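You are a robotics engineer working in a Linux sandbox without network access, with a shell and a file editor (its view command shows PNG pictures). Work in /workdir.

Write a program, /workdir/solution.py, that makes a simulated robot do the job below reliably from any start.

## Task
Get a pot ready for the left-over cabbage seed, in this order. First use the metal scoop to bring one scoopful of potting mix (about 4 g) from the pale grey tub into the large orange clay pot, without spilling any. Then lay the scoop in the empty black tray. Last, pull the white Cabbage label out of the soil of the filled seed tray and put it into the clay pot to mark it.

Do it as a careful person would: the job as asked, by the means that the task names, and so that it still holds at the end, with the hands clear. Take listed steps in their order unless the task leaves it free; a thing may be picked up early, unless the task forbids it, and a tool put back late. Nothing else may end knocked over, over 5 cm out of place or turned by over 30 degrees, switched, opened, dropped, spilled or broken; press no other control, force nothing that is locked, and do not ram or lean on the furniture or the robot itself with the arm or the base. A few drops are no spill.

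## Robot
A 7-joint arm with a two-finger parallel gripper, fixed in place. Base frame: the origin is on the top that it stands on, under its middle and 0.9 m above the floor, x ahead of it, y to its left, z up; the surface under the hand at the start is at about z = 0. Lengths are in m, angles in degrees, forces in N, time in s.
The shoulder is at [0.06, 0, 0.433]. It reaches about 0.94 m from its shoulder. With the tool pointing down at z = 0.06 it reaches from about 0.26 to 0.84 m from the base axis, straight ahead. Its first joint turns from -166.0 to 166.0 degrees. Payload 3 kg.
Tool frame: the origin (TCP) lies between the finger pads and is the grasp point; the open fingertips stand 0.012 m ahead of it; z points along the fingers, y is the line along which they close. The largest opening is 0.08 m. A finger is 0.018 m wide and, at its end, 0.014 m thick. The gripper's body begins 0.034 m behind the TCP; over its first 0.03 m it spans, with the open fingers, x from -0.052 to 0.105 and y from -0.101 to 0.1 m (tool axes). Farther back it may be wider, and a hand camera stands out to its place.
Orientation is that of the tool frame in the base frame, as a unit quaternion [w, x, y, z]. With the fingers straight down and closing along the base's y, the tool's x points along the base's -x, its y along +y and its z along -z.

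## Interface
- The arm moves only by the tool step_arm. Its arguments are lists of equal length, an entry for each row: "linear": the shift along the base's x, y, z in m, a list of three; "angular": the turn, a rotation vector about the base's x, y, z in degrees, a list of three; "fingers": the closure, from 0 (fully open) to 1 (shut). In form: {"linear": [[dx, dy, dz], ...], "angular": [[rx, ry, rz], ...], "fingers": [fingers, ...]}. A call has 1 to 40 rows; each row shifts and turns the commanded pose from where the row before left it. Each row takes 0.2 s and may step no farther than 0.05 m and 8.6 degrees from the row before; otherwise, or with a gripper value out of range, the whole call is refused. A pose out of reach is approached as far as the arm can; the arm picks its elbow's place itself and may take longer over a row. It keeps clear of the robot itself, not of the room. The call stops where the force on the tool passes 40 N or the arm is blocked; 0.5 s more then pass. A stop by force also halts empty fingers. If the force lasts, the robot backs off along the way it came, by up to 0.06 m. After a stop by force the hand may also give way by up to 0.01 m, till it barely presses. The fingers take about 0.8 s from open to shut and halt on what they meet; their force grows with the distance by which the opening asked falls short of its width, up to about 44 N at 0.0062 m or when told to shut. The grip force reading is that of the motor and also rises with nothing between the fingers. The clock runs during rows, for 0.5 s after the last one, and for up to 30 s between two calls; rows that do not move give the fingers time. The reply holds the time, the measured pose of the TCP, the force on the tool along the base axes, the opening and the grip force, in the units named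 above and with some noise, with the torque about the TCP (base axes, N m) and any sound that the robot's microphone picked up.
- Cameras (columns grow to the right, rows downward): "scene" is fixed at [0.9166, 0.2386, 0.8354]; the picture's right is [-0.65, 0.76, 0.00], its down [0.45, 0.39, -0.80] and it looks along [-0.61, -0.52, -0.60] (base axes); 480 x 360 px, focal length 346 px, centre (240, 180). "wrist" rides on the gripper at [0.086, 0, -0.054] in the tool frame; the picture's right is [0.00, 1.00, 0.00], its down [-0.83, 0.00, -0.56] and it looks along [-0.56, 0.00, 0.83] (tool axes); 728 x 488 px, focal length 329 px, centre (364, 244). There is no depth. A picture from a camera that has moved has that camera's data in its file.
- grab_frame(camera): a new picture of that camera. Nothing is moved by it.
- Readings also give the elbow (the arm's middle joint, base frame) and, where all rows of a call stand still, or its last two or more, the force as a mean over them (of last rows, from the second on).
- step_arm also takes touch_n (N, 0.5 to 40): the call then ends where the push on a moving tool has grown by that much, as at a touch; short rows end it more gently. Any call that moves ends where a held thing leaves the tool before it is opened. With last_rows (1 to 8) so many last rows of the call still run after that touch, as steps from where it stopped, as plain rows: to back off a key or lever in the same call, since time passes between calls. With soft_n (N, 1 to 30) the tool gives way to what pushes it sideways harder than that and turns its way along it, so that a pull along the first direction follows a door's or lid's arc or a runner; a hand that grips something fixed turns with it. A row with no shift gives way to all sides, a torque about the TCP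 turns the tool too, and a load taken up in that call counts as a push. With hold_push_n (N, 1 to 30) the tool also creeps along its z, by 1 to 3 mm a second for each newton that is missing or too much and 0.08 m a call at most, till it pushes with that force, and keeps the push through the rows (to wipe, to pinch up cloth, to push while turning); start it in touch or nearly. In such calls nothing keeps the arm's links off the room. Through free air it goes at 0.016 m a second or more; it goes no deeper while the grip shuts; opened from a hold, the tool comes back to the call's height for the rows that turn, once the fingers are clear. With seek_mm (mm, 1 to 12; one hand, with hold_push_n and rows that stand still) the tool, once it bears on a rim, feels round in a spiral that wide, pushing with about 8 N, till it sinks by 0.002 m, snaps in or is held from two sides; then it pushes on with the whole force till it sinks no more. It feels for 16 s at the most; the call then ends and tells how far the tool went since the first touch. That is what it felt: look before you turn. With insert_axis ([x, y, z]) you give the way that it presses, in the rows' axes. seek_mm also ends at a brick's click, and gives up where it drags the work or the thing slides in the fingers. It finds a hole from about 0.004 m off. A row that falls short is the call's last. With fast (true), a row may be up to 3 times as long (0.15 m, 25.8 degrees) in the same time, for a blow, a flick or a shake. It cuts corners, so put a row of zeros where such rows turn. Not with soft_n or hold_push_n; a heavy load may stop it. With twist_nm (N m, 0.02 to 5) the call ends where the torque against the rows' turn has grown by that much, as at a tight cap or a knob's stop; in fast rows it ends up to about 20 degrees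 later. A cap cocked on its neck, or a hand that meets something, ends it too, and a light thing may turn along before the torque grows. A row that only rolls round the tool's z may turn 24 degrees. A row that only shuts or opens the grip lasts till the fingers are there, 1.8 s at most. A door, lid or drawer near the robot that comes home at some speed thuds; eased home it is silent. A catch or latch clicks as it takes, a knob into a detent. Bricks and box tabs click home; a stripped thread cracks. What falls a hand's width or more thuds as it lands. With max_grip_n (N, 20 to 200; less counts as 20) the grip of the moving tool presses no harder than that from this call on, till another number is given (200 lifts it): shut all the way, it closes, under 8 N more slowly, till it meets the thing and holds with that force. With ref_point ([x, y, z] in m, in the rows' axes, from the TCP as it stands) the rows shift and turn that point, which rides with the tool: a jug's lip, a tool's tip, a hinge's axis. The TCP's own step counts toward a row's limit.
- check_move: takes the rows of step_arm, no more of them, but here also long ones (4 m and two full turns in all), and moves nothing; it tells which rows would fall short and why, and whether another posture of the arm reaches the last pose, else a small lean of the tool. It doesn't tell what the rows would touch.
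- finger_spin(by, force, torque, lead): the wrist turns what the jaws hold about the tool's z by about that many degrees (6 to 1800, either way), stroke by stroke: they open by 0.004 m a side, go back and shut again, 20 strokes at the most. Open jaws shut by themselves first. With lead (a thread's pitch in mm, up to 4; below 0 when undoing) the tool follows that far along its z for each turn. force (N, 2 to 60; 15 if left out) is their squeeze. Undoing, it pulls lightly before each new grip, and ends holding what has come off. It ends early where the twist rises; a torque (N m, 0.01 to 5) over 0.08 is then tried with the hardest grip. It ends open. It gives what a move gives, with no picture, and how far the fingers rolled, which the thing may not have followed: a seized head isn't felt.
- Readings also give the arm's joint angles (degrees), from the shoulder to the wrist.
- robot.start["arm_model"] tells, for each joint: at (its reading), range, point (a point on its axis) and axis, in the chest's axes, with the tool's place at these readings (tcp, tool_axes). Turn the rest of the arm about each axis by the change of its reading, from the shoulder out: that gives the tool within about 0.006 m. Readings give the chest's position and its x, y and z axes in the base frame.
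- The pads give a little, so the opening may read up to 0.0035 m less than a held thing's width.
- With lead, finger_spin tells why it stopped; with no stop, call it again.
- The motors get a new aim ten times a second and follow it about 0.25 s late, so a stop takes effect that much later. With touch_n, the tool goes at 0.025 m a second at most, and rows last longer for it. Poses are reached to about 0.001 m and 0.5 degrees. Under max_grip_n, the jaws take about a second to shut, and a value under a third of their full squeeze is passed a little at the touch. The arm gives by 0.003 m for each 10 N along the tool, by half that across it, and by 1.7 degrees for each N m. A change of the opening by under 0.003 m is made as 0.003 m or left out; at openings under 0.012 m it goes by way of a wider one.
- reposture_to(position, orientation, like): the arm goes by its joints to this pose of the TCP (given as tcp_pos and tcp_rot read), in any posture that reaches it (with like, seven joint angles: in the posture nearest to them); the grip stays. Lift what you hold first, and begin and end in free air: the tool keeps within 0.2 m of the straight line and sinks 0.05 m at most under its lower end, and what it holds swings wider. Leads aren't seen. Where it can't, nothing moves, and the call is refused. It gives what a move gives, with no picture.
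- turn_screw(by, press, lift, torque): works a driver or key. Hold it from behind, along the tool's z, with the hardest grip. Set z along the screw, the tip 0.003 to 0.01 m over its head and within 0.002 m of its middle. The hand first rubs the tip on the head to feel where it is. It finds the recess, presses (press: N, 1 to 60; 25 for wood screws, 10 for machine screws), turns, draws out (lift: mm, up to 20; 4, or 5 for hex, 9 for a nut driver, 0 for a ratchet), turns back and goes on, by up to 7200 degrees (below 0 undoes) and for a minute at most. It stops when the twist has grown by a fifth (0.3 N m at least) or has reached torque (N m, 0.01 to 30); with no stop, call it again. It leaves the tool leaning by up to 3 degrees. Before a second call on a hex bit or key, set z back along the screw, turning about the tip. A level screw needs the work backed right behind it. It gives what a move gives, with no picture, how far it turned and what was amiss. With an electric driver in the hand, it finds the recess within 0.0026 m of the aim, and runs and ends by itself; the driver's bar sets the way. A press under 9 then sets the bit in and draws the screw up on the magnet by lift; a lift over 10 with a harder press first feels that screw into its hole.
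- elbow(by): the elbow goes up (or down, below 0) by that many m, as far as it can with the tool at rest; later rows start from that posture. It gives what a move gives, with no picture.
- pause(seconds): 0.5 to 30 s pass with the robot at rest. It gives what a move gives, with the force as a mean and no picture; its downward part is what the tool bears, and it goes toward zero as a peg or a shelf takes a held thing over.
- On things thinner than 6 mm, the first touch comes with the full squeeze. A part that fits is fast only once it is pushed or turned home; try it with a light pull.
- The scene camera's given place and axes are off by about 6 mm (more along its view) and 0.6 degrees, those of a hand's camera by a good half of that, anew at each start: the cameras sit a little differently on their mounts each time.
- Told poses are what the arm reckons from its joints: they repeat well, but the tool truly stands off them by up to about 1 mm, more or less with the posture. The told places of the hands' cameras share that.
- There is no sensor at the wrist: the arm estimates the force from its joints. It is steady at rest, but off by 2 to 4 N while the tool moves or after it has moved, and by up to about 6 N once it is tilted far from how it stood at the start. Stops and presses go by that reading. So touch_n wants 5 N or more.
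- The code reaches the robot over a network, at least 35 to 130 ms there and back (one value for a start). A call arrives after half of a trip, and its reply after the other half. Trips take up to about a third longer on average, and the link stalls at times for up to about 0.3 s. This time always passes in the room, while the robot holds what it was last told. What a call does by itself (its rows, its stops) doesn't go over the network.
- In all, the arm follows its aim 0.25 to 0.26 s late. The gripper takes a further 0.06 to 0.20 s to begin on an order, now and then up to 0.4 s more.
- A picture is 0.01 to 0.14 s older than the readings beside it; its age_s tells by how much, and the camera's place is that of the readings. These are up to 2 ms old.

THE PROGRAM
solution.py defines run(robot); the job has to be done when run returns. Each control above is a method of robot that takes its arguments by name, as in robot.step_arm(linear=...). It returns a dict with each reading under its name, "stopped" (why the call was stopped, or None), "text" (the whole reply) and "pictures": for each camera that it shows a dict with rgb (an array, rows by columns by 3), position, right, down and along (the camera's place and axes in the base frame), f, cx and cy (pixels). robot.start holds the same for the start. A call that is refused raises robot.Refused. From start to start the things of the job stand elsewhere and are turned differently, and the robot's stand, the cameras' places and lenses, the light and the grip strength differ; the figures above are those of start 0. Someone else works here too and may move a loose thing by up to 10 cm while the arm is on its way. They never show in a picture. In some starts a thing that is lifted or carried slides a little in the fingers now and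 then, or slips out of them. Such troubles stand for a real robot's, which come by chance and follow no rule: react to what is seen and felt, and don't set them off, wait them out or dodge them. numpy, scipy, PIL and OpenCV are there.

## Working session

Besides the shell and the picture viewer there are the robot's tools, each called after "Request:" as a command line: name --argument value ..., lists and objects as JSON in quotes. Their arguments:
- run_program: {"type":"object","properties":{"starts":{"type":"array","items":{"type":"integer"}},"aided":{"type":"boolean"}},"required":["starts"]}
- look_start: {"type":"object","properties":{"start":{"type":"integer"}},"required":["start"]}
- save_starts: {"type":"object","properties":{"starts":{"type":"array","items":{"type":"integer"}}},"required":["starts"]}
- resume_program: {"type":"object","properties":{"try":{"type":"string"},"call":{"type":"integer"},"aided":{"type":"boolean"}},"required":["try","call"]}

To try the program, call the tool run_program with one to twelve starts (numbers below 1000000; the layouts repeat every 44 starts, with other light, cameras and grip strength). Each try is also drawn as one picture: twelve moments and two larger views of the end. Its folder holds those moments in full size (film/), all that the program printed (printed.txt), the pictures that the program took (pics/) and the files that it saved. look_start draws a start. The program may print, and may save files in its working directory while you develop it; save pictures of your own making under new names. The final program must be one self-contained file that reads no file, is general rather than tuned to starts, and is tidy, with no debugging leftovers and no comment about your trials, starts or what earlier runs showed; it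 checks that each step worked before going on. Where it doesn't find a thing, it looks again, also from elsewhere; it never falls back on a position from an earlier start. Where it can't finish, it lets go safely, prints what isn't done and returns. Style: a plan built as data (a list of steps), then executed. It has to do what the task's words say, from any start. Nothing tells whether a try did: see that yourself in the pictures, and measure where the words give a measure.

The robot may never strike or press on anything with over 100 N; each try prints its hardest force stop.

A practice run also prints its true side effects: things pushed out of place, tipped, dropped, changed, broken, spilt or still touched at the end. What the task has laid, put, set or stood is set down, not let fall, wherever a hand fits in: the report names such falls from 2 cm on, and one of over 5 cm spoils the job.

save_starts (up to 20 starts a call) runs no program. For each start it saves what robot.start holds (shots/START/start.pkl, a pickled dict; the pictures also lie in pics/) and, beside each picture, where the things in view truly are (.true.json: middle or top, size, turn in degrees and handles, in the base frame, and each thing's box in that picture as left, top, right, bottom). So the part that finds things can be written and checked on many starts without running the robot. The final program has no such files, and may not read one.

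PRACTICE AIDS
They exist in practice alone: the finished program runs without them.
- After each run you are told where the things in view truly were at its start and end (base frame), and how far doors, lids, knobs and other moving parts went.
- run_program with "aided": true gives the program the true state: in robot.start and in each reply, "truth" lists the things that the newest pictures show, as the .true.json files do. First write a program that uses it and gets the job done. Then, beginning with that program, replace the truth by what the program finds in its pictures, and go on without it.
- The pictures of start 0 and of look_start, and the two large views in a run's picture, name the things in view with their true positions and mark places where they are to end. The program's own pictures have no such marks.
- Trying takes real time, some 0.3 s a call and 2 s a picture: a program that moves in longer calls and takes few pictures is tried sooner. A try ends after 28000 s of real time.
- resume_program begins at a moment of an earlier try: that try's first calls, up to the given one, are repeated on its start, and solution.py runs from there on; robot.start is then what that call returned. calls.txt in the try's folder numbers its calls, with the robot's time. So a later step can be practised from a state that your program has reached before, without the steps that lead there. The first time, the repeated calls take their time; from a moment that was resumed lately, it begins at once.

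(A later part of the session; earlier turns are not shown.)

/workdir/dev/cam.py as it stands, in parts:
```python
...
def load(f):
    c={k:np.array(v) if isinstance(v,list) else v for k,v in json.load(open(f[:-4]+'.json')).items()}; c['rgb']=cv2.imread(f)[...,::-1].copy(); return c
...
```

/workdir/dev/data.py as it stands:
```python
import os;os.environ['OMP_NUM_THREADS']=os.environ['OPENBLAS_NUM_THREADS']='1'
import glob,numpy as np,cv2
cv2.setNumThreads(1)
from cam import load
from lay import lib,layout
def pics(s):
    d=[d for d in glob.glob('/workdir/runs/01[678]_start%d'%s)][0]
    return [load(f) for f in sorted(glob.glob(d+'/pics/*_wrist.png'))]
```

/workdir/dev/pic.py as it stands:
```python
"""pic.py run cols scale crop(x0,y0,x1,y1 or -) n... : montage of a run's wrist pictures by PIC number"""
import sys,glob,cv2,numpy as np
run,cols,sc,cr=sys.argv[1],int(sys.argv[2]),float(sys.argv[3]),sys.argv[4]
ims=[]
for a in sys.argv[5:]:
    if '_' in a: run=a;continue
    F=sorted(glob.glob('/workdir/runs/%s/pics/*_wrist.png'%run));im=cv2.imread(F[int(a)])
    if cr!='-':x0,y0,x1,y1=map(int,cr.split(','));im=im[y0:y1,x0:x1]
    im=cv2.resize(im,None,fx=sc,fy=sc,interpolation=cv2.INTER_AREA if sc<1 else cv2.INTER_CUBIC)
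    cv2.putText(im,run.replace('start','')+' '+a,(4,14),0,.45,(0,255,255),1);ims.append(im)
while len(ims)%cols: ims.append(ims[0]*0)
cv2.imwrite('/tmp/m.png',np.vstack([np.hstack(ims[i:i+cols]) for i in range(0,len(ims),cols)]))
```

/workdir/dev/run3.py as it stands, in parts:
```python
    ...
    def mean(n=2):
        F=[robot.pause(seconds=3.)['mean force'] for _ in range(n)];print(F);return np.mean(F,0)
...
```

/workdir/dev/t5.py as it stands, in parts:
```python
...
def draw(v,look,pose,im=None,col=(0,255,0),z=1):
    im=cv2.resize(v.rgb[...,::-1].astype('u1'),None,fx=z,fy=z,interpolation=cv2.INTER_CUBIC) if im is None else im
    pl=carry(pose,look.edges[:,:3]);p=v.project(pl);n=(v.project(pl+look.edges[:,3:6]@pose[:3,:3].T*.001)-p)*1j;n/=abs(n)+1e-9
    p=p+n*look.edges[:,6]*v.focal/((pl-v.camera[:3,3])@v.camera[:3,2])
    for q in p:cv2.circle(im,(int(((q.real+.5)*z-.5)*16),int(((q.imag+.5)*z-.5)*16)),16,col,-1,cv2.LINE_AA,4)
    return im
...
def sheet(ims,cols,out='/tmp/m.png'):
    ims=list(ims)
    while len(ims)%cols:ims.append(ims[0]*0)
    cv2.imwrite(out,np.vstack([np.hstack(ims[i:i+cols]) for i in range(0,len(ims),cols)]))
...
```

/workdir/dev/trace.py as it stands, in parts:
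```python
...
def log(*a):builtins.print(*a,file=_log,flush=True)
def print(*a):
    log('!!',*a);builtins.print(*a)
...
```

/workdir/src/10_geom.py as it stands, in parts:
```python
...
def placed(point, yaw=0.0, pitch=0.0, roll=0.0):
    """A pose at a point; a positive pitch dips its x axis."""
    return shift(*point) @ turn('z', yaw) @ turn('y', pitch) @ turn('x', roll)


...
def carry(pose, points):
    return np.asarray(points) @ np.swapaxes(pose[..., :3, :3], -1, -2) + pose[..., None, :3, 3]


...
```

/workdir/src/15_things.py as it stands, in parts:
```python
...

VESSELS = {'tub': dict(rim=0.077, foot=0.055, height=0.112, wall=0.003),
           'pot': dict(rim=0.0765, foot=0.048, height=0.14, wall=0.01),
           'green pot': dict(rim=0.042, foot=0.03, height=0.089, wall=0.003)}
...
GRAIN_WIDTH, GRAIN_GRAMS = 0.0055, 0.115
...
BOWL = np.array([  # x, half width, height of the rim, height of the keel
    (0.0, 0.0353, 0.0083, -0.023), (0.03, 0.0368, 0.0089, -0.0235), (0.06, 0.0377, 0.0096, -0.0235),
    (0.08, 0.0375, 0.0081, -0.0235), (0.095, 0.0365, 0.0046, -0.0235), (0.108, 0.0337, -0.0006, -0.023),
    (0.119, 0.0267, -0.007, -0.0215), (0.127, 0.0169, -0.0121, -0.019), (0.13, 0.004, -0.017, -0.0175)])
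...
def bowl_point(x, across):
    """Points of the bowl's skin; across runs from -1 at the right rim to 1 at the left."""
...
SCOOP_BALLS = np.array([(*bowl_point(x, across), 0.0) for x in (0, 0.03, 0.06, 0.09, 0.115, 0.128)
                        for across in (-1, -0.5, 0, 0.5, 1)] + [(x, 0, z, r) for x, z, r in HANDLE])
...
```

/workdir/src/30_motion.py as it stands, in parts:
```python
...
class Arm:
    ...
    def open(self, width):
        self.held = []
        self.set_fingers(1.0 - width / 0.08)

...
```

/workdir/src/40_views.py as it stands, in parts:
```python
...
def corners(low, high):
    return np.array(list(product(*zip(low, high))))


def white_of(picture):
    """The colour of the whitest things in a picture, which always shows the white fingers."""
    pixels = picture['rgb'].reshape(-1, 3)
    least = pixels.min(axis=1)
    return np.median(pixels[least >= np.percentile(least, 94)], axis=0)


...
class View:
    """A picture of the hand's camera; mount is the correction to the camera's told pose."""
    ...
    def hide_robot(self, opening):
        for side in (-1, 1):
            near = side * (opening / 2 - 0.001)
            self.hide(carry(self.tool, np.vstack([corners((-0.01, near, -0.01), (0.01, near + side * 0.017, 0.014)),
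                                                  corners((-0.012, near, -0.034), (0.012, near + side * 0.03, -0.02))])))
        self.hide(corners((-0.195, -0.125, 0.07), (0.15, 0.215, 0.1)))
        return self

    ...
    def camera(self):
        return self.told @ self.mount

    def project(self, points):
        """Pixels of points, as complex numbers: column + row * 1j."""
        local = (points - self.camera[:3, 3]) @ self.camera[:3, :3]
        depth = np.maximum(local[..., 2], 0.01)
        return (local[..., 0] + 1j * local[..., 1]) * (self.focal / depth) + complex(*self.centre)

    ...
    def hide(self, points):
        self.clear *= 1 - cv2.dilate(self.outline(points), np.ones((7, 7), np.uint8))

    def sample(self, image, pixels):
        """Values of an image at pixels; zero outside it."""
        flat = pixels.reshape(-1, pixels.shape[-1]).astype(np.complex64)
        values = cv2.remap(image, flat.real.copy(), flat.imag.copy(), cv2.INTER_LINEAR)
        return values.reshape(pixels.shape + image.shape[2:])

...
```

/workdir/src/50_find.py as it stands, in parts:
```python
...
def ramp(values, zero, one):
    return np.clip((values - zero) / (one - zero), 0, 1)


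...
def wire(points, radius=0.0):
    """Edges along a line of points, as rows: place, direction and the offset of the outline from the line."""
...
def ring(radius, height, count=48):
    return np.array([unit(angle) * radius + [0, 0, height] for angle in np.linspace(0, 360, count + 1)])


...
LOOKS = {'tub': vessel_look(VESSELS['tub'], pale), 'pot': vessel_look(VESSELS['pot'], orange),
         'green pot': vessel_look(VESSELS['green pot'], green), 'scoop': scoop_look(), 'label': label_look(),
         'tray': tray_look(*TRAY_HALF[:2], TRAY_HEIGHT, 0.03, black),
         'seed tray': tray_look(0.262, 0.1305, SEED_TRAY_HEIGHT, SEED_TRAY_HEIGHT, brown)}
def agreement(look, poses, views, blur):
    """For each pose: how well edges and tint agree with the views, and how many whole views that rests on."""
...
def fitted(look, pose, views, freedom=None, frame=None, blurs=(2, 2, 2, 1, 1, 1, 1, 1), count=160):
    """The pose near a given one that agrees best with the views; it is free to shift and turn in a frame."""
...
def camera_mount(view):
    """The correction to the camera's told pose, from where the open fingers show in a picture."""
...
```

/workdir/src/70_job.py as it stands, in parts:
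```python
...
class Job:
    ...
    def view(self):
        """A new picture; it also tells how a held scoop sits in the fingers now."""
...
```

```bash
cd /workdir && for s in 5; do echo == $s; grep -v '^   t\|^PIC\|load' runs/020_start$s/log.txt | cut -c1-120 ; done
```

```text
== 5
## survey  t 0.0 lip 0.0300
 found tub [0.5514 0.1809 0.0000 y0.0 p-0.0 r0.0] e0.74 t0.73 s1.60
 found green pot [0.9558 0.0548 0.0000 y0.0 p-0.0 r0.0] e0.64 t0.97 s1.41
 found pot [0.8608 0.2703 0.0000 y0.0 p-0.0 r0.0] e0.64 t0.99 s2.25
 found scoop [0.3089 0.2783 0.0246 y-9.7 p-0.1 r-6.6] e0.90 t0.96 s5.00
 found seed tray [0.4442 0.5538 0.0000 y9.0 p-0.0 r0.0] e0.84 t0.80 s3.18
 found tray [0.6026 -0.0578 0.0000 y0.0 p-0.0 r0.0] e0.90 t0.97 s3.10
## bring_scoop_into_reach  t 17.3 lip 0.0300
 found scoop [0.3078 0.2788 0.0246 y-10.2 p-0.3 r-13.5] e0.85 t0.98 s1.00
## fetch_scoop  t 32.8 lip 0.0300
 fitted scoop [0.3082 0.2773 0.0246 y-10.2 p-0.3 r-8.9] e0.84 t0.98 s0.80 moved 1.5
!! bring_scoop_into_reach: the fingers missed the scoop
## bring_scoop_into_reach  t 49.8 lip 0.0300
 found scoop [0.3318 0.1913 0.0246 y4.2 p0.0 r-12.9] e0.80 t0.98 s0.88
## fetch_scoop  t 53.3 lip 0.0300
 fitted scoop [0.3313 0.1914 0.0246 y3.4 p0.0 r-15.1] e0.78 t0.96 s0.47 moved 0.6
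 found scoop [0.4111 0.2744 0.0246 y19.1 p0.0 r4.4] e0.78 t0.98 s1.00
## take_scoop  t 76.1 lip 0.0300
 fitted scoop [0.4094 0.2734 0.0246 y18.4 p0.0 r3.5] e0.80 t0.98 s1.00 moved 1.9
 hand [0.4086 0.2768 0.1344 y17.7 p-1.9 r8.2] e0.79 t0.98 s0.65 grip [-0.0516 -0.0004  0.0017] dip 33.9
 hand [0.4799 0.1937 0.1710 y-10.4 p-8.5 r-0.5] e0.82 t0.98 s0.68 grip [-0.0512 -0.0005  0.0006] dip 32.2
 fitted tub [0.5445 0.1841 0.0000 y0.0 p-0.0 r0.0] e0.66 t0.96 s0.47 moved 7.6
DIG 0.024 42
 hand [0.4439 0.2019 0.2296 y-10.0 p-29.6 r0.8] e0.80 t0.98 s0.69 grip [-0.0512 -0.0004  0.0008] dip 31.5
 hand [0.4438 0.2015 0.2297 y-10.0 p-29.4 r1.1] e0.80 t0.98 s0.70 grip [-0.0513 -0.0003  0.001 ] dip 31.4
 hand [0.4437 0.2016 0.2294 y-9.9 p-29.4 r1.1] e0.78 t0.98 s0.71 grip [-0.0512 -0.0003  0.001 ] dip 31.4
 hand [0.4437 0.2018 0.2299 y-10.2 p-29.0 r0.9] e0.79 t0.98 s0.73 grip [-0.0511 -0.0003  0.0006] dip 31.0
 hand [0.4439 0.2012 0.2304 y-10.3 p-28.9 r1.7] e0.82 t0.98 s0.73 grip [-0.051  -0.0001  0.0004] dip 30.7
 hand [0.4440 0.2015 0.2296 y-10.4 p-28.4 r1.2] e0.85 t0.98 s0.75 grip [-0.0511 -0.0002  0.0003] dip 30.4
 hand [0.4444 0.2015 0.2293 y-10.4 p-28.2 r1.2] e0.85 t0.98 s0.75 grip [-0.0511 -0.0002  0.0004] dip 30.3
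## tip_out ('tub',) t 147.2 lip 0.0300
 hand [0.5171 0.2508 0.1718 y-69.1 p-9.5 r0.0] e0.80 t0.98 s0.75 grip [-0.051  -0.      0.0004] dip 29.9
 fitted tub [0.5569 0.1829 0.0000 y0.0 p-0.0 r0.0] e0.69 t0.96 s0.46 moved 12.5
 hand [0.5137 0.2951 0.1615 y-69.6 p-7.8 r-0.1] e0.82 t0.98 s0.75 grip [-0.0516 -0.0002  0.0014] dip 29.9
 hand [0.4870 0.1946 0.1723 y-10.5 p-8.5 r-0.1] e0.76 t0.98 s0.75 grip [-0.0515 -0.0004  0.0012] dip 28.4
 fitted tub [0.5555 0.1816 0.0000 y0.0 p-0.0 r0.0] e0.66 t0.96 s0.46 moved 1.9
DIG 0.02 48
 hand [0.4549 0.1999 0.2311 y-10.0 p-29.5 r0.4] e0.81 t0.98 s0.75 grip [-0.0512 -0.0002  0.0009] dip 27.4
 hand [0.4539 0.1988 0.2313 y-10.4 p-28.8 r1.1] e0.79 t0.98 s0.75 grip [-0.051  -0.0001  0.0004] dip 27.1
 hand [0.4542 0.1991 0.2306 y-10.1 p-28.8 r0.7] e0.81 t0.98 s0.75 grip [-0.051  -0.      0.0004] dip 26.9
 hand [0.4542 0.1989 0.2307 y-10.3 p-28.4 r0.6] e0.84 t0.98 s0.75 grip [-0.0511  0.0002  0.0007] dip 26.8
 hand [0.4548 0.1984 0.2304 y-10.3 p-28.4 r0.2] e0.83 t0.98 s0.75 grip [-0.0513  0.0002  0.0011] dip 26.7
 hand [0.4553 0.1983 0.2300 y-10.3 p-28.3 r0.3] e0.84 t0.98 s0.75 grip [-0.0514  0.0003  0.0013] dip 26.6
 hand [0.4552 0.1982 0.2305 y-10.4 p-27.9 r0.3] e0.83 t0.98 s0.75 grip [-0.0513  0.0004  0.0011] dip 26.3
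 hand [0.4546 0.1981 0.2295 y-10.1 p-27.7 r0.2] e0.85 t0.98 s0.75 grip [-0.0513  0.0004  0.0011] dip 26.1
## tip_out ('tub',) t 230.8 lip 0.0300
 hand [0.5296 0.2482 0.1726 y-70.0 p-9.6 r-0.1] e0.81 t0.98 s0.75 grip [-0.0516 -0.0001  0.0014] dip 25.8
 fitted tub [0.5602 0.1895 0.0000 y0.0 p-0.0 r0.0] e0.22 t0.90 s0.44 moved 9.2
 hand [0.4308 0.4209 0.2763 y-55.2 p-9.7 r0.0] e0.81 t0.98 s0.75 grip [-0.0514  0.0002  0.0012] dip 25.3
 found tub [0.6872 0.2207 0.0000 y0.0 p-0.0 r0.0] e0.30 t0.77 s0.62
 hand [0.3963 0.2868 0.2761 y-81.6 p-10.1 r0.2] e0.81 t0.98 s0.76 grip [-0.0518  0.      0.002 ] dip 25.5
 found tub [0.5717 0.1801 0.0000 y0.0 p-0.0 r0.0] e0.71 t0.97 s1.00
!! fill_scoop: the tub was not where it had been
## pour_into_pot  t 244.6 lip 0.0300
## tip_out ('pot',) t 244.6 lip 0.0300
 hand [0.8051 0.3186 0.2020 y-41.5 p-9.2 r0.2] e0.75 t0.98 s0.75 grip [-0.0513 -0.0002  0.0012] dip 24.5
 fitted pot [0.8560 0.2700 0.0000 y0.0 p-0.0 r0.0] e0.53 t0.96 s0.46 moved 4.8
## lay_scoop  t 267.8 lip 0.0300
 hand [0.7644 0.3511 0.1897 y-41.6 p-7.7 r-0.3] e0.79 t0.98 s0.76 grip [-0.0514 -0.0003  0.0014] dip 24.2
!! lay_scoop: it is out of reach
## lay_scoop  t 271.1 lip 0.0300
 hand [0.7645 0.3504 0.3093 y-41.4 p-7.4 r-0.1] e0.73 t0.98 s0.75 grip [-0.0516  0.0003  0.0016] dip 23.8
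!! lay_scoop: it is out of reach
## lay_scoop  t 272.2 lip 0.0300
 hand [0.7646 0.3504 0.3092 y-41.6 p-7.3 r-0.2] e0.72 t0.98 s0.75 grip [-0.0517  0.      0.0016] dip 23.7
!! lay_scoop: it is out of reach
## lay_scoop  t 273.6 lip 0.0300
 hand [0.7644 0.3506 0.3093 y-41.6 p-7.1 r0.0] e0.73 t0.98 s0.75 grip [-0.0515  0.0001  0.0012] dip 23.5
!! lay_scoop: it is out of reach
## lay_scoop  t 274.9 lip 0.0300
 hand [0.7645 0.3504 0.3091 y-41.6 p-7.1 r-0.1] e0.75 t0.98 s0.75 grip [-0.0516  0.      0.0015] dip 23.6
!! lay_scoop: it is out of reach
!! Not done: scoop in the tray, label in hand, label in the pot, hand clear
```

```bash
cd /workdir && for s in 3 10; do echo == $s; sed -n '/## lay_scoop/,$p' runs/020_start$s/log.txt | awk '/^PIC/{p=$2;next} /^   t/{if(/left the tool|stopped/)print substr($0,1,230);next}{print p, substr($0,1,110)}' ; done; grep -A12 'fitted label' runs/020_start3/log.txt | grep '^   t' | cut -c1-140 | head -14
```

```text
== 3
 ## lay_scoop  t 183.6 lip 0.0300
31  hand [0.7891 0.1505 0.1892 y79.9 p-8.0 r-1.2] e0.82 t0.98 s0.75 grip [-0.0499  0.0006  0.0006] dip 26.0
32  hand [0.5383 -0.0638 0.1617 y164.1 p1.1 r-11.9] e0.81 t0.98 s0.74 grip [-0.0488  0.0004 -0.0012] dip 24.7
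32  fitted tray [0.6002 -0.0612 0.0000 y0.1 p-0.0 r0.0] e1.00 t0.85 s0.34 moved 1.0
   t 194.6 [0.5859, -0.0768, 0.0317] [-15.2, 86.1, 15.9, 43.1, -15.1, 115.1, 26.9] F [1.7, 0.1, 0.4] w 0.0215 stopped in row 4: the force on the tool changed by as much as was asked; the commanded pose now lies on the row's line, 
33  found scoop [0.5364 -0.0643 0.0306 y164.8 p0.1 r-11.7] e0.98 t0.97 s0.82
33 ## pull_label  t 198.7 lip 0.0300
34  found seed tray [0.3081 0.5273 0.0000 y10.0 p-0.0 r0.0] e0.65 t0.82 s0.66
35  found label [0.4463 0.6884 0.1420 y-10.3 p-0.0 r0.0] e0.19 t0.70 s2.00
36  found label [0.4680 0.6894 0.1420 y114.2 p-0.0 r0.0] e0.18 t0.61 s3.00
37  found label [0.4693 0.6954 0.1420 y61.2 p-0.0 r0.0] e0.14 t0.60 s4.00
38  found label [0.4693 0.6954 0.1420 y61.2 p-0.0 r0.0] e0.14 t0.60 s4.00
39  found label [0.4693 0.6954 0.1420 y61.2 p-0.0 r0.0] e0.14 t0.60 s4.00
40  found label [0.4693 0.6954 0.1420 y61.2 p-0.0 r0.0] e0.14 t0.60 s4.00
40 !! pull_label: the label is not to be seen
40 ## pull_label  t 231.5 lip 0.0300
41  found seed tray [0.4380 0.5466 0.0000 y8.8 p-0.0 r0.0] e0.59 t0.92 s0.85
42  found label [0.6650 0.6355 0.1420 y-166.5 p-0.0 r0.0] e0.98 t0.99 s2.00
45  found label [0.6625 0.6345 0.1420 y13.6 p-0.0 r0.0] e0.96 t0.99 s3.00
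45  fitted label [0.6632 0.6346 0.1421 y12.9 p1.8 r0.1] e1.08 t0.99 s3.00 moved 0.7
46  fitted label [0.6628 0.6345 0.1421 y12.9 p1.8 r0.1] e0.64 t0.91 s1.00 moved 0.4
   t 262.9 [0.6646, 0.6227, 0.1674] [26.2, 81.9, 35.8, 43.8, 16.4, 37.0, -78.9] F [2.0, 0.7, 0.2] w 0.0 stopped in row 5: the held thing left the tool; the commanded pose is now the measured one 
46 !! pull_label: it slipped out of the fingers
46 ## pull_label  t 264.7 lip 0.0300
47  found seed tray [0.4368 0.5526 0.0000 y8.8 p-0.0 r0.0] e0.91 t0.70 s0.89
48  found label [0.6572 0.6229 0.1420 y120.4 p-0.0 r0.0] e0.72 t0.83 s2.00
51  found label [0.6613 0.6390 0.1420 y8.0 p-0.0 r0.0] e0.83 t0.98 s3.00
51  fitted label [0.6609 0.6402 0.1422 y10.8 p1.4 r-4.3] e1.07 t0.98 s3.00 moved 1.3
52  fitted label [0.6628 0.6406 0.1422 y10.8 p1.4 r-4.3] e0.00 t0.00 s0.00 moved 1.9
52 ## put_label_in_pot  t 305.4 lip 0.0300
53  fitted pot [0.8127 0.2665 0.0000 y0.0 p-0.0 r0.0] e0.37 t0.98 s0.88 moved 0.9
54  found pot [0.8142 0.2688 0.0000 y0.0 p-0.0 r0.0] e0.44 t0.98 s0.85
54 !! put_label_in_pot: the pot was not where it had been
54 ## put_label_in_pot  t 315.9 lip 0.0300
55  fitted pot [0.8122 0.2669 0.0000 y0.0 p-0.0 r0.0] e0.55 t0.97 s0.66 moved 2.7
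56  label shows True
56 ## move_clear  t 328.9 lip 0.0300
56 !! Done.
== 10
 ## lay_scoop  t 189.9 lip 0.0300
29  hand [0.6328 -0.5122 0.1884 y26.2 p-7.8 r0.6] e0.81 t0.98 s0.75 grip [-0.0489 -0.      0.0007] dip 32.1
30  hand [0.2486 -0.4413 0.1598 y149.9 p1.3 r-10.6] e0.82 t0.98 s0.74 grip [-0.0483  0.0003 -0.0007] dip 31.1
30  fitted tray [0.3100 -0.4648 0.0000 y135.1 p-0.0 r0.0] e0.93 t0.85 s0.39 moved 1.9
31  found scoop [0.2479 -0.4380 0.0306 y150.8 p-0.1 r-10.7] e0.83 t0.98 s1.00
31 ## pull_label  t 206.7 lip 0.0300
32  found seed tray [0.6239 0.0839 0.0000 y143.9 p-0.0 r0.0] e0.88 t0.72 s0.90
33  found label [0.8442 -0.0174 0.1420 y-33.7 p-0.0 r0.0] e0.93 t0.98 s1.00
34  found label [0.8452 -0.0180 0.1420 y-29.8 p-0.0 r0.0] e0.95 t0.99 s2.00
37  found label [0.8458 -0.0179 0.1420 y148.9 p-0.0 r0.0] e0.95 t0.99 s3.00
37  fitted label [0.8469 -0.0187 0.1405 y148.1 p-2.3 r-0.2] e1.03 t0.99 s3.00 moved 2.0
38  fitted label [0.8473 -0.0190 0.1405 y148.1 p-2.3 r-0.2] e0.80 t0.89 s1.00 moved 0.5
38 ## put_label_in_pot  t 243.4 lip 0.0300
39  fitted pot [0.7443 -0.4592 0.0000 y0.0 p-0.0 r0.0] e0.37 t0.98 s1.00 moved 3.3
40  found pot [0.7428 -0.4573 0.0000 y0.0 p-0.0 r0.0] e0.48 t0.98 s0.83
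40 !! put_label_in_pot: the pot was not where it had been
40 ## put_label_in_pot  t 257.6 lip 0.0300
41  fitted pot [0.7448 -0.4592 0.0000 y0.0 p-0.0 r0.0] e0.39 t0.98 s1.00 moved 2.8
42  label shows True
42 ## move_clear  t 270.3 lip 0.0300
42 !! Done.
   t 254.9 [0.6649, 0.6229, 0.1982] [24.7, 77.1, 35.7, 48.9, 17.0, 36.3, -77.9] F [1.9, 0.4, 0.2] w 0.0403  
   t 256.1 [0.6646, 0.623, 0.1977] [24.8, 77.2, 35.6, 48.9, 17.0, 36.4, -77.8] F [1.9, 0.4, 1.0] w 0.0403  
   t 257.3 [0.6647, 0.623, 0.1977] [24.8, 77.2, 35.6, 48.9, 17.0, 36.4, -77.8] F [1.9, 0.4, 1.0] w 0.0263  
   t 260.3 [0.6639, 0.6228, 0.138] [29.0, 88.2, 35.7, 34.8, 15.8, 39.4, -79.6] F [1.9, 0.9, 0.2] w 0.0263  
   t 261.5 [0.6634, 0.6227, 0.1377] [29.0, 88.2, 35.8, 34.8, 15.8, 39.6, -79.9] F [1.0, 0.8, 0.6] w 0.0007  
   t 262.9 [0.6646, 0.6227, 0.1674] [26.2, 81.9, 35.8, 43.8, 16.4, 37.0, -78.9] F [2.0, 0.7, 0.2] w 0.0 stopped in row 5: the held thing lef
   t 264.7 [0.6645, 0.6228, 0.2862] [22.4, 66.8, 35.9, 55.9, 16.7, 38.4, -73.0] F [1.1, 0.8, 0.1] w 0.0  
   t 268.7 [0.4203, 0.5203, 0.4747] [47.1, 26.0, 11.1, 74.1, -4.3, 95.9, 2.6] F [0.2, 1.2, -1.5] w 0.0  
   t 269.9 [0.42, 0.5204, 0.4743] [47.1, 26.1, 11.1, 74.1, -4.3, 96.0, 2.5] F [0.2, 0.9, -1.4] w 0.0  
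   t 272.8 [0.505, 0.5384, 0.3396] [47.7, 27.9, 4.0, 95.0, -7.4, 50.9, 33.9] F [-0.7, 0.1, -1.6] w 0.0  
   t 295.4 [0.6624, 0.6276, 0.1982] [25.6, 77.4, 31.8, 49.1, 50.4, 38.4, 75.1] F [1.0, 1.7, 0.6] w 0.0  
   t 296.6 [0.6625, 0.6276, 0.1983] [25.5, 77.4, 31.8, 49.1, 50.4, 38.4, 74.9] F [1.0, 1.7, 0.6] w 0.0  
   t 297.8 [0.6624, 0.6276, 0.1983] [25.5, 77.4, 31.8, 49.1, 50.4, 38.4, 74.9] F [1.1, 1.7, 0.6] w 0.0259  
   t 300.9 [0.6624, 0.6284, 0.1388] [30.4, 90.3, 30.9, 31.9, 47.5, 42.5, 76.9] F [0.8, 1.6, 1.5] w 0.0259  
```

```bash
cd /workdir && cat > dev/rv.py <<'E'
from t5 import *
def rview(run,n,op=.08,_c={}):
    F=sorted(glob.glob('/workdir/runs/%s/pics/*_wrist.png'%run))
    if run not in _c:
        p=load(F[1]);w=white_of(p);_c[run]=w,camera_mount(View(p,w,np.eye(4)))
    return View(load(F[n]),*_c[run]).hide_robot(op)
E
cd dev && cat > t14.py <<'E'
from rv import *
ims=[]
for run,n,k,P,op in(('020_start3',53,'pot',placed((.8127,.2665,0)),0),('020_start10',39,'pot',placed((.7443,-.4592,0)),0),('020_start3',34,'seed tray',placed((.435,.552,0),9),.04),('020_start3',41,'seed tray',placed((.435,.552,0),9),.04)):
    v=rview(run,n,op);ims.append(draw(v,LOOKS[k],P));print(agreement(LOOKS[k],P[None],[v],1))
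sheet(ims,2)
E
python t14.py
```

```text
(array([0.37106725]), array([0.97674419]), array([0.875]))
(array([0.37161724]), array([0.97972003]), array([1.]))
(array([0.58606668]), array([0.76177987]), array([0.7372449]))
(array([0.69889983]), array([0.73591086]), array([0.84183675]))
```

View /tmp/m.png

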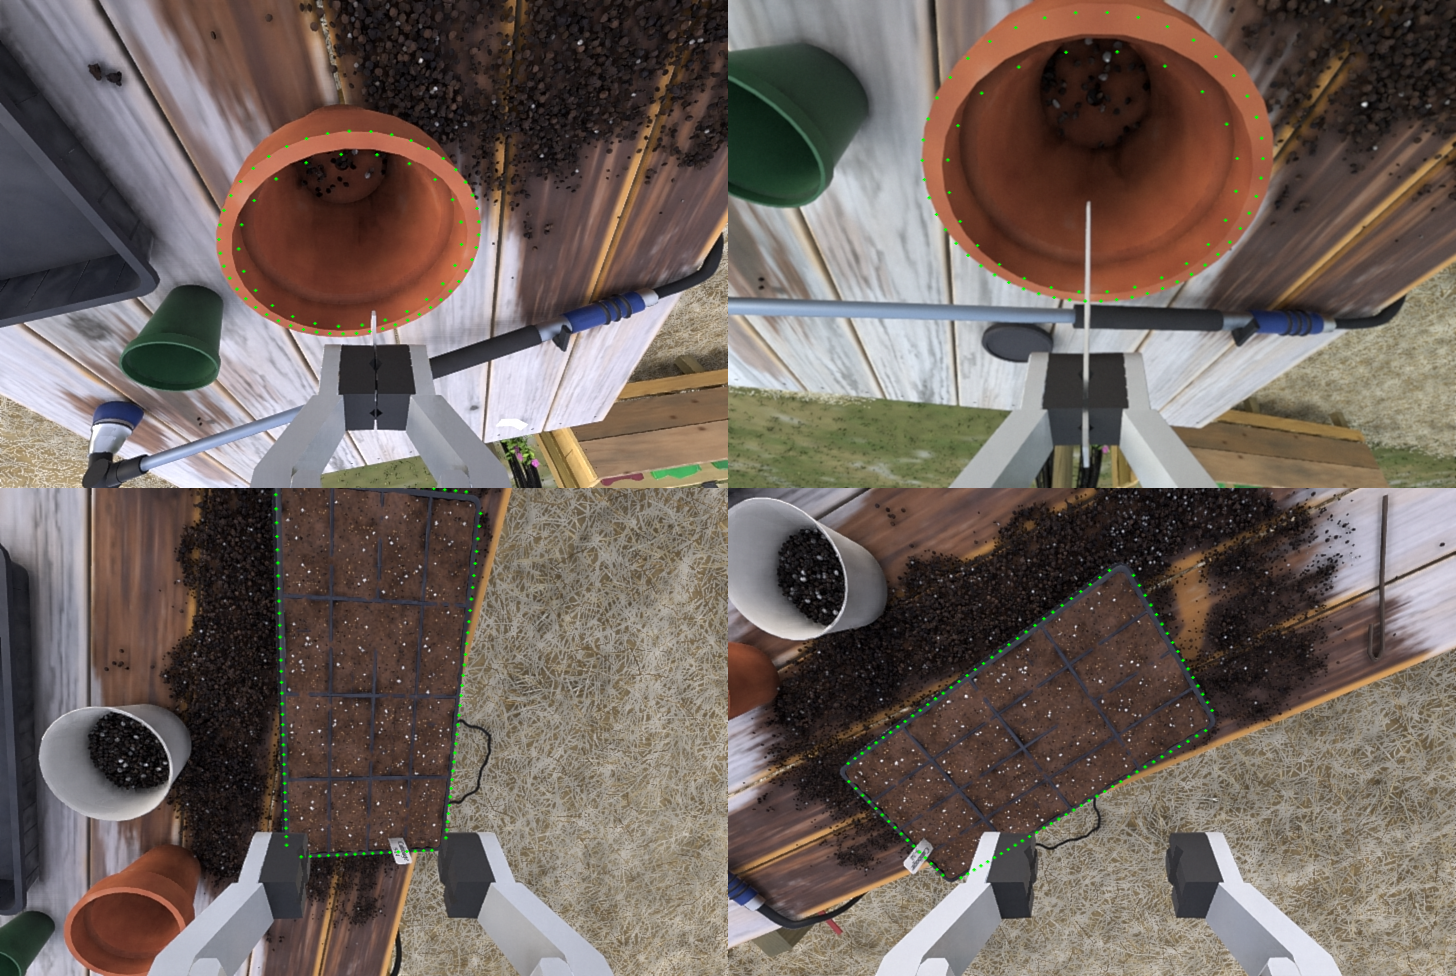

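```bash
cd /workdir/dev && cat > t15.py <<'E'
from rv import *
import re
def cases(k):
    out=[]
    for run in('020_start3','020_start10','020_start27','020_start5','019_start8'):
        n=0;c=0
        for l in open('/workdir/runs/%s/log.txt'%run):
            if l.startswith('PIC'):n=int(l.split()[1])
            if l.startswith(' hand'):H=l
            m=re.match(r' fitted %s \[(\S+) (\S+).* e(\S+) t\S+ s(\S+)'%k,l)
            if m and float(m[3])>.3 and c<3:
                c+=1;v=rview(run,n,.02)
                if float(m[4])<.6:
                    h=re.match(r' hand \[(\S+) (\S+) (\S+) y(\S+) p(\S+) r(\S+)\]',H);h=[float(x) for x in h.groups()]
                    S=placed(h[:3],*h[3:]);v.hide(carry(S,SCOOP_BALLS[:-7,:3]));v.hide(carry(S,corners((-0.085,-0.011,-0.011),(0,0.011,0.011))))
                out.append((v,placed((float(m[1]),float(m[2]),0))))
    return out
for k,tint in(('pot',orange),('tub',pale)):
    C=cases(k);sh=VESSELS[k]
    for ro,ri in ([(a,b) for a in(.076,.077,.078) for b in(.069,.0705,.072)] if k=='pot' else [(a,b) for a in(.076,.077,.078) for b in(.0015,.003) for b in [a-b]]):
        L=replace(LOOKS[k],edges=np.vstack([wire(ring(ro,sh['height']-.001)),wire(ring(ri,sh['height'],32))]))
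        e=[fitted(L,P,[v]).edge for v,P in C];print(k,ro,round(ri,4),np.round([np.mean(e),np.min(e)],2))
E
python t15.py
```

```text
pot 0.076 0.069 [0.53 0.39]
pot 0.076 0.0705 [0.42 0.37]
pot 0.076 0.072 [0.39 0.19]
pot 0.077 0.069 [0.74 0.54]
pot 0.077 0.0705 [0.56 0.49]
pot 0.077 0.072 [0.44 0.37]
pot 0.078 0.069 [0.79 0.7 ]
pot 0.078 0.0705 [0.84 0.78]
pot 0.078 0.072 [0.56 0.52]
tub 0.076 0.0745 [0.57 0.48]
tub 0.076 0.073 [0.54 0.48]
tub 0.077 0.0755 [0.61 0.53]
tub 0.077 0.074 [0.59 0.47]
tub 0.078 0.0765 [0.68 0.53]
tub 0.078 0.075 [0.62 0.54]
```

```bash
cd /workdir/dev && sed -i 's/for a in(.076,.077,.078) for b in(.069,.0705,.072)/for a in(.078,.0785,.079,.080) for b in(.070,.071)/; s/for a in(.076,.077,.078) for b in(.0015,.003)/for a in(.078,.079,.080) for b in(.001,.002,.003)/' t15.py && python t15.py
```

```text
pot 0.078 0.07 [0.92 0.82]
pot 0.078 0.071 [0.71 0.61]
pot 0.0785 0.07 [0.88 0.8 ]
pot 0.0785 0.071 [0.76 0.63]
pot 0.079 0.07 [0.75 0.66]
pot 0.079 0.071 [0.72 0.54]
pot 0.08 0.07 [0.53 0.4 ]
pot 0.08 0.071 [0.53 0.42]
tub 0.078 0.077 [0.71 0.62]
tub 0.078 0.076 [0.63 0.51]
tub 0.078 0.075 [0.62 0.54]
tub 0.079 0.078 [0.59 0.55]
tub 0.079 0.077 [0.5  0.42]
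tub 0.079 0.076 [0.46 0.33]
tub 0.08 0.079 [0.48 0.35]
tub 0.08 0.078 [0.42 0.37]
tub 0.08 0.077 [0.39 0.29]
```

```bash
cd /workdir && sed -i "s/'tub': dict(rim=0.077, foot=0.055, height=0.112, wall=0.003)/'tub': dict(rim=0.078, foot=0.055, height=0.112, wall=0.0012)/; s/'pot': dict(rim=0.0765, foot=0.048, height=0.14, wall=0.01)/'pot': dict(rim=0.078, foot=0.048, height=0.14, wall=0.008)/" src/15_things.py && for s in 27 3 10 5; do awk -v s=$s '/^PIC/{p=$2} /^DIG/{printf "\n%s %s %s: ",s,$2,$3} /load/{printf "%s(%s) ",p,$2}' runs/020_start$s/log.txt; done; python dev/pic.py 020_start27 5 1.75 255,10,470,240 36 47 48 86 87 97 98 020_start3 16 17 26 020_start10 15 16 23 24 020_start5 20
```

```text
27 0.024 42: 11(6.01) 12(6.03) 13(6.03) 14(5.88) 15(4.83) 16(5.48) 
27 0.02 48: 20(6.76) 21(6.72) 22(6.68) 23(8.28) 
27 0.02 53: 27(5.79) 28(5.77) 29(5.74) 30(10.45) 
27 0.024 42: 34(3.03) 35(3.05) 36(3.03) 37(3.10) 38(3.16) 39(3.59) 
27 0.02 48: 43(7.45) 44(7.44) 45(7.47) 46(7.61) 47(8.36) 48(10.05) 
27 0.02 53: 52(9.69) 53(9.69) 54(9.72) 55(11.51) 
27 0.024 48: 59(3.50) 60(3.50) 61(3.49) 62(3.42) 63(3.41) 64(3.28) 65(3.15) 66(3.15) 67(2.94) 
27 0.024 42: 71(3.83) 72(3.81) 73(4.09) 74(3.77) 75(3.79) 76(3.60) 
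27 0.024 48: 80(3.27) 81(3.28) 82(3.48) 83(3.62) 84(3.69) 85(4.06) 86(4.89) 
3 0.024 42: 11(3.38) 12(3.36) 13(3.42) 14(3.59) 15(3.33) 16(3.66) 17(3.13) 
3 0.02 48: 21(3.67) 22(3.79) 23(3.72) 24(3.62) 25(3.68) 26(3.76) 
10 0.024 42: 13(3.47) 14(3.49) 15(3.52) 16(3.62) 17(3.36) 18(3.55) 
10 0.02 48: 22(3.61) 23(3.62) 24(3.63) 25(3.89) 26(6.14) 
5 0.024 42: 15(4.38) 16(4.34) 17(4.38) 18(4.44) 19(4.37) 20(4.64) 21(4.77) 
5 0.02 48: 25(3.03) 26(2.98) 27(3.01) 28(2.95) 29(3.00) 30(2.91) 31(2.46) 32(2.40) 
```

```bash
cd /workdir && python dev/pic.py 020_start27 6 1.5 255,10,470,240 11 16 39 67 76 86 020_start3 11 16 17 26 020_start10 18 25 26 020_start5 20 21 25 30 32
```

```text
(no output)
```

View /tmp/m.png

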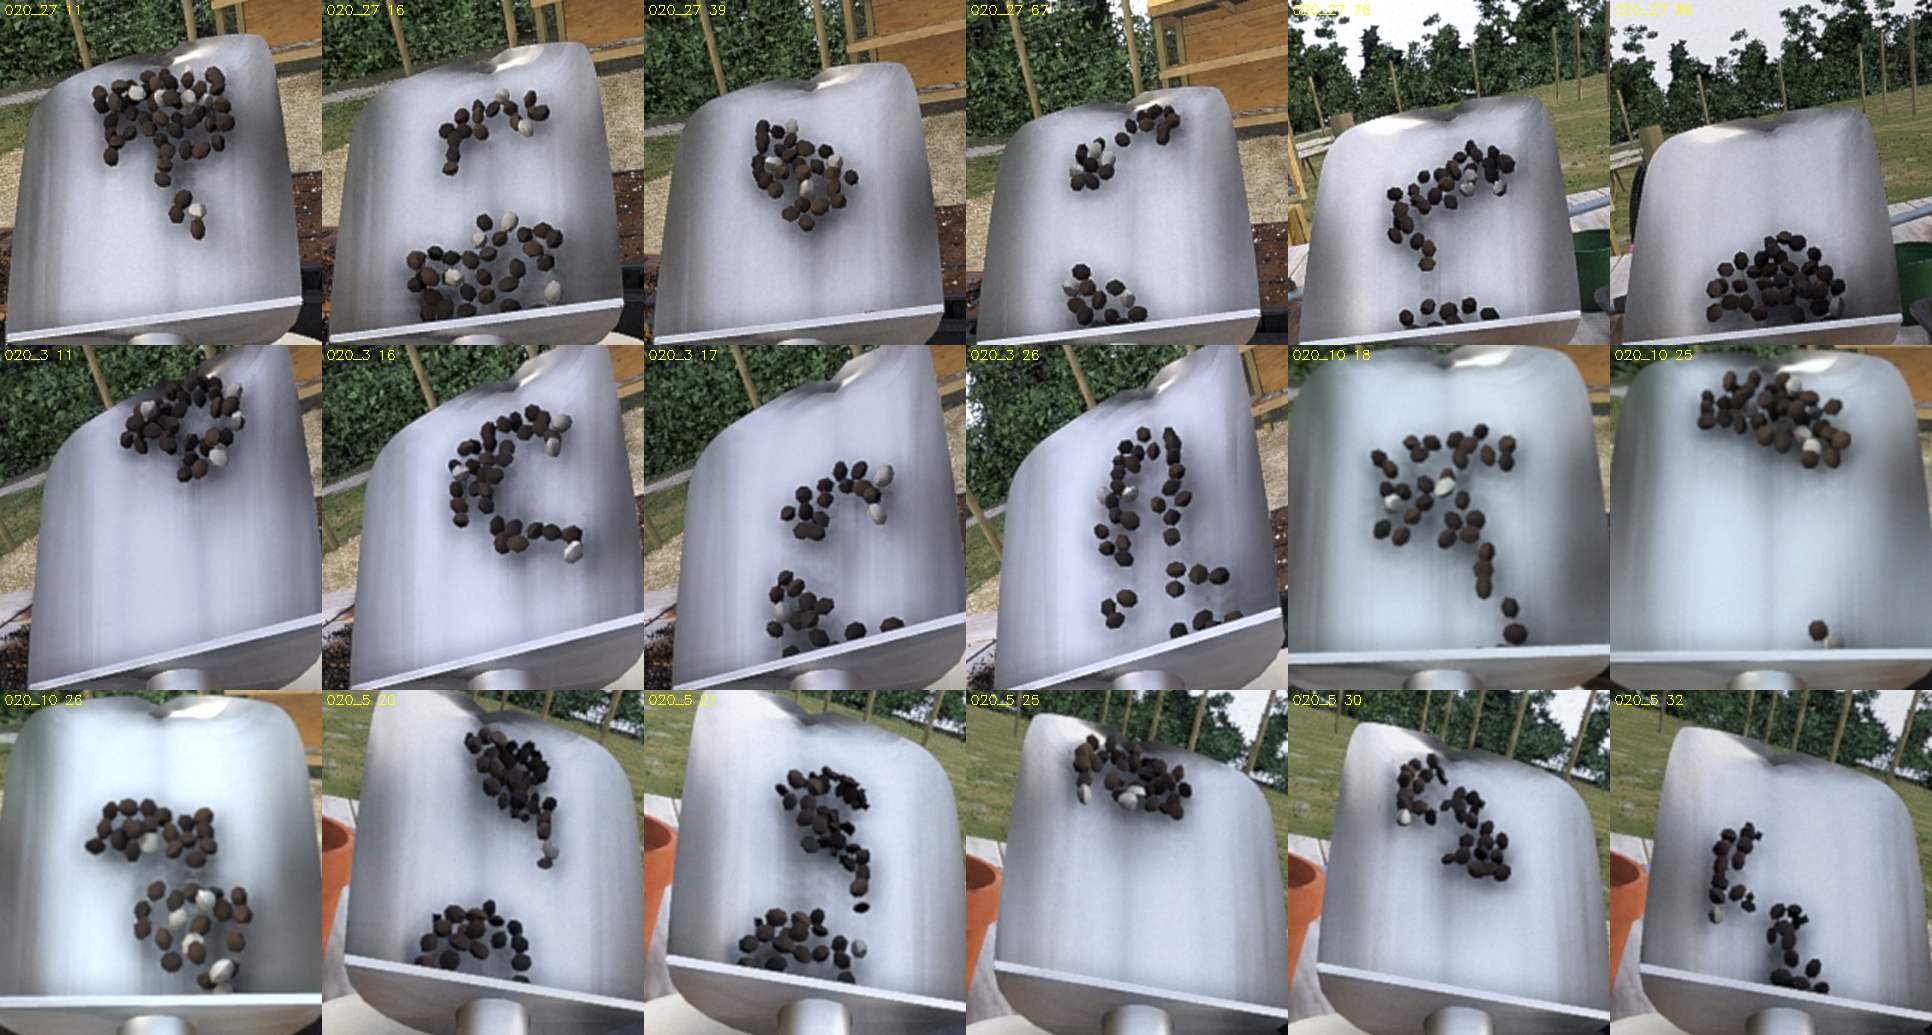

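```bash
cd /workdir/dev && cat > t16.py <<'E'
from rv import *
import pickle
def feats(view,scoop):
    x = np.arange(0, 0.126, 0.0007)
    floor = carry(scoop, bowl_point(x[:, None], np.linspace(-0.7, 0.7, 80)) + [0, 0, GRAIN_WIDTH / 2])
    pixels = view.project(floor)
    light = view.sample(view.lab[..., 0], pixels)
    plate = view.project(carry(scoop, [(0.001, y, BOWL[0, 2]) for y in (-0.03, 0.03)]))
    ahead = ((pixels - plate[0]) / (plate[1] - plate[0])).imag * abs(plate[1] - plate[0])
    shown = (pixels.imag > 1) & (np.abs(ahead) > 3) & (np.sign(ahead) == np.sign(ahead[-1, 40]))
    light = light * shown
    bare = cv2.morphologyEx(light, cv2.MORPH_CLOSE, np.ones((71, 31)))
    bare = np.maximum(bare,0.7*np.percentile(light[shown], 80))
    dark = shown * ramp(light / bare, 0.55, 0.4)
    sight = floor - view.camera[:3, 3]
    area = np.abs((np.cross(*np.gradient(floor, axis=(0, 1))) * sight).sum(axis=-1)) / np.linalg.norm(sight, axis=-1)
    g = dark * area / (np.pi / 4 * GRAIN_WIDTH ** 2)
    c = cv2.GaussianBlur(dark,(0,0),sigmaX=7,sigmaY=12)
    return g.sum(),(g*c).sum(),g[x>.108].sum()/(g.sum()+1),np.hstack([light*2.5,bare*2.5,dark*255])[::-1].clip(0,255).astype('u1')
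C=[('27',11,16,47),('27',34,39,29),('27',71,76,36),('27',80,86,34),('3',11,17,33),('3',21,26,38),('10',13,18,31),('10',22,26,40),('5',25,32,33),('5',15,21,56),('27',27,30,80),('27',52,55,90)]
ims=[]
for s,a,b,n in C:
    R=[]
    for i in range(a,b+1):
        S=pickle.load(open('/workdir/runs/020_start%s/pose%03d.pkl'%(s,i),'rb'))[0];R.append(feats(rview('020_start'+s,i),S))
    ims.append(R[-1][3]);print(s,a,n,'|',' '.join('%.0f/%.0f/%.2f'%r[:3] for r in R[2:]))
sheet(ims,6)
E
python t16.py
```

```text
27 11 47 | 51/33/0.24 51/31/0.15 44/20/0.12 39/15/0.05
27 34 29 | 25/15/0.45 28/16/0.32 27/15/0.21 32/19/0.01
27 71 36 | 35/20/0.26 34/15/0.19 34/15/0.08 32/13/0.01
27 80 34 | 26/17/0.63 27/17/0.52 31/21/0.36 36/24/0.12 37/22/0.00
3 11 33 | 26/15/0.52 26/14/0.45 26/11/0.33 31/14/0.12 27/10/0.00
3 21 38 | 30/16/0.30 30/12/0.23 31/11/0.18 31/10/0.04
10 13 31 | 28/16/0.31 29/15/0.26 29/11/0.14 30/10/0.00
10 22 40 | 28/17/0.56 29/16/0.36 46/24/0.00
5 25 33 | 27/18/0.63 23/14/0.55 25/14/0.43 26/12/0.19 22/9/0.12 21/7/0.00
5 15 56 | 36/27/0.49 38/26/0.36 38/21/0.31 39/20/0.23 40/20/0.00
27 27 80 | 45/33/0.46 70/37/0.03
27 52 90 | 80/48/0.14 96/70/0.05
```

View /tmp/m.png

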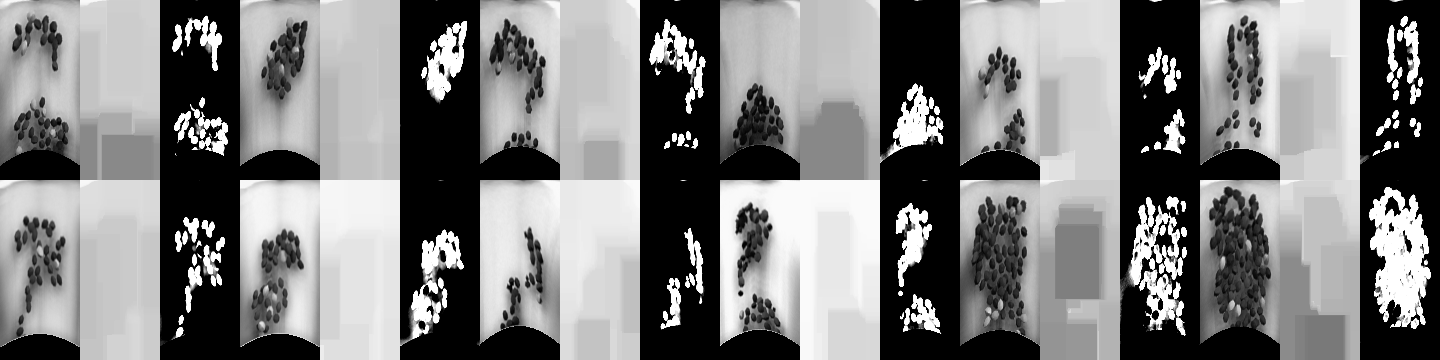

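```bash
cd /workdir/dev && cat > t17.py <<'E'
from rv import *
import pickle
def prep(view,scoop):
    x = np.arange(0, 0.126, 0.0007)
    floor = carry(scoop, bowl_point(x[:, None], np.linspace(-0.7, 0.7, 80)) + [0, 0, GRAIN_WIDTH / 2])
    pixels = view.project(floor)
    plate = view.project(carry(scoop, [(0.001, y, BOWL[0, 2]) for y in (0.03, -0.03)]))
    ahead = -((pixels - plate[0]) / (plate[1] - plate[0])).imag*.06
    shown = (pixels.imag > 1) & (ahead > .001)
    light = view.sample(view.lab[..., 0], pixels)* shown
    sight = floor - view.camera[:3, 3]
    area = np.abs((np.cross(*np.gradient(floor, axis=(0, 1))) * sight).sum(axis=-1)) / np.linalg.norm(sight, axis=-1)
    return x,light,shown,ahead,area/(np.pi / 4 * GRAIN_WIDTH ** 2)
def est(p,th,fl,k,dens,mode):
    x,light,shown,ahead,area=p
    top=np.percentile(light[shown], 80)
    bare = np.maximum(cv2.morphologyEx(light, cv2.MORPH_CLOSE, np.ones((71, 31))),fl*top)
    grain=np.median(np.r_[light[shown & (light < 0.42 * bare)], [0.22 * top] * 100]) if mode else 0
    dark = shown * ramp((light-grain) / (bare-grain), th+.07, th-.07)
    c = cv2.GaussianBlur(dark,(0,0),sigmaX=7,sigmaY=12)
    return (dark*area*(1+k*(ahead<.005)+dens*c)).sum()
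C=[('27',11,16,47),('27',34,39,29),('27',71,76,36),('27',80,86,34),('3',11,17,33),('3',21,26,38),('10',13,18,31),('10',22,26,40),('5',25,32,33),('5',15,21,56)]
D=[[prep(rview('020_start'+s,i),pickle.load(open('/workdir/runs/020_start%s/pose%03d.pkl'%(s,i),'rb'))[0]) for i in range(a+2,b+1)] for s,a,b,n in C]
N=np.array([c[3] for c in C]);R=[]
for mode,th in((0,.36),(0,.42),(1,.12),(1,.2),(1,.3)):
  for fl in(.6,.8):
    for k in(0,1,2):
      for dens in(0,.7):
        e=np.array([max(est(p,th,fl,k,dens,mode) for p in d) for d in D]);r=np.log(e/N);R.append((r.std(),mode,th,fl,k,dens,np.exp(r.mean()),(e/np.exp(r.mean())).round()))
for r in sorted(R,key=lambda r:r[0])[:8]:print('%.3f'%r[0],*r[1:6],'%.2f'%r[6],r[7])
print(N)
E
python t17.py
```

```text
0.130 1 0.12 0.8 0 0.7 0.91 [53. 31. 35. 44. 33. 34. 30. 43. 29. 44.]
0.138 0 0.36 0.8 0 0.7 1.01 [53. 32. 36. 47. 32. 33. 28. 38. 31. 48.]
0.138 1 0.12 0.6 0 0 0.70 [52. 32. 36. 42. 34. 35. 31. 45. 28. 42.]
0.139 1 0.12 0.8 0 0 0.70 [52. 32. 36. 42. 34. 35. 31. 45. 28. 42.]
0.139 0 0.36 0.8 0 0 0.76 [52. 32. 37. 45. 34. 34. 29. 40. 29. 44.]
0.141 1 0.2 0.8 0 0.7 1.11 [55. 33. 35. 42. 31. 33. 30. 45. 30. 44.]
0.141 0 0.36 0.6 0 0 0.76 [52. 32. 37. 45. 34. 34. 29. 41. 29. 44.]
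0.143 0 0.42 0.8 0 0.7 1.19 [55. 33. 36. 44. 31. 32. 29. 42. 30. 45.]
[47 29 36 34 33 38 31 40 33 56]
```

```bash
cd /workdir && python - <<'E'
import cv2,glob,numpy as np
ims=[]
for s,n,x,y in(('27',11,300,40),('27',39,305,60),('27',72,305,85),('27',85,305,85),('27',86,305,135),('3',16,320,35),('5',31,290,70),('10',25,305,5)):
    im=cv2.imread(sorted(glob.glob('runs/020_start%s/pics/*_wrist.png'%s))[n])[y:y+135,x:x+125]
    im=(255*(cv2.resize(im,None,fx=3.8,fy=3.8,interpolation=cv2.INTER_LANCZOS4)/255.)**.55).astype('u1');cv2.putText(im,'%s/%d'%(s,n),(4,14),0,.5,(0,0,255),1);ims.append(im)
cv2.imwrite('/tmp/m.png',np.vstack([np.hstack(ims[:4]),np.hstack(ims[4:])]))
E
```

```text
(no output)
```

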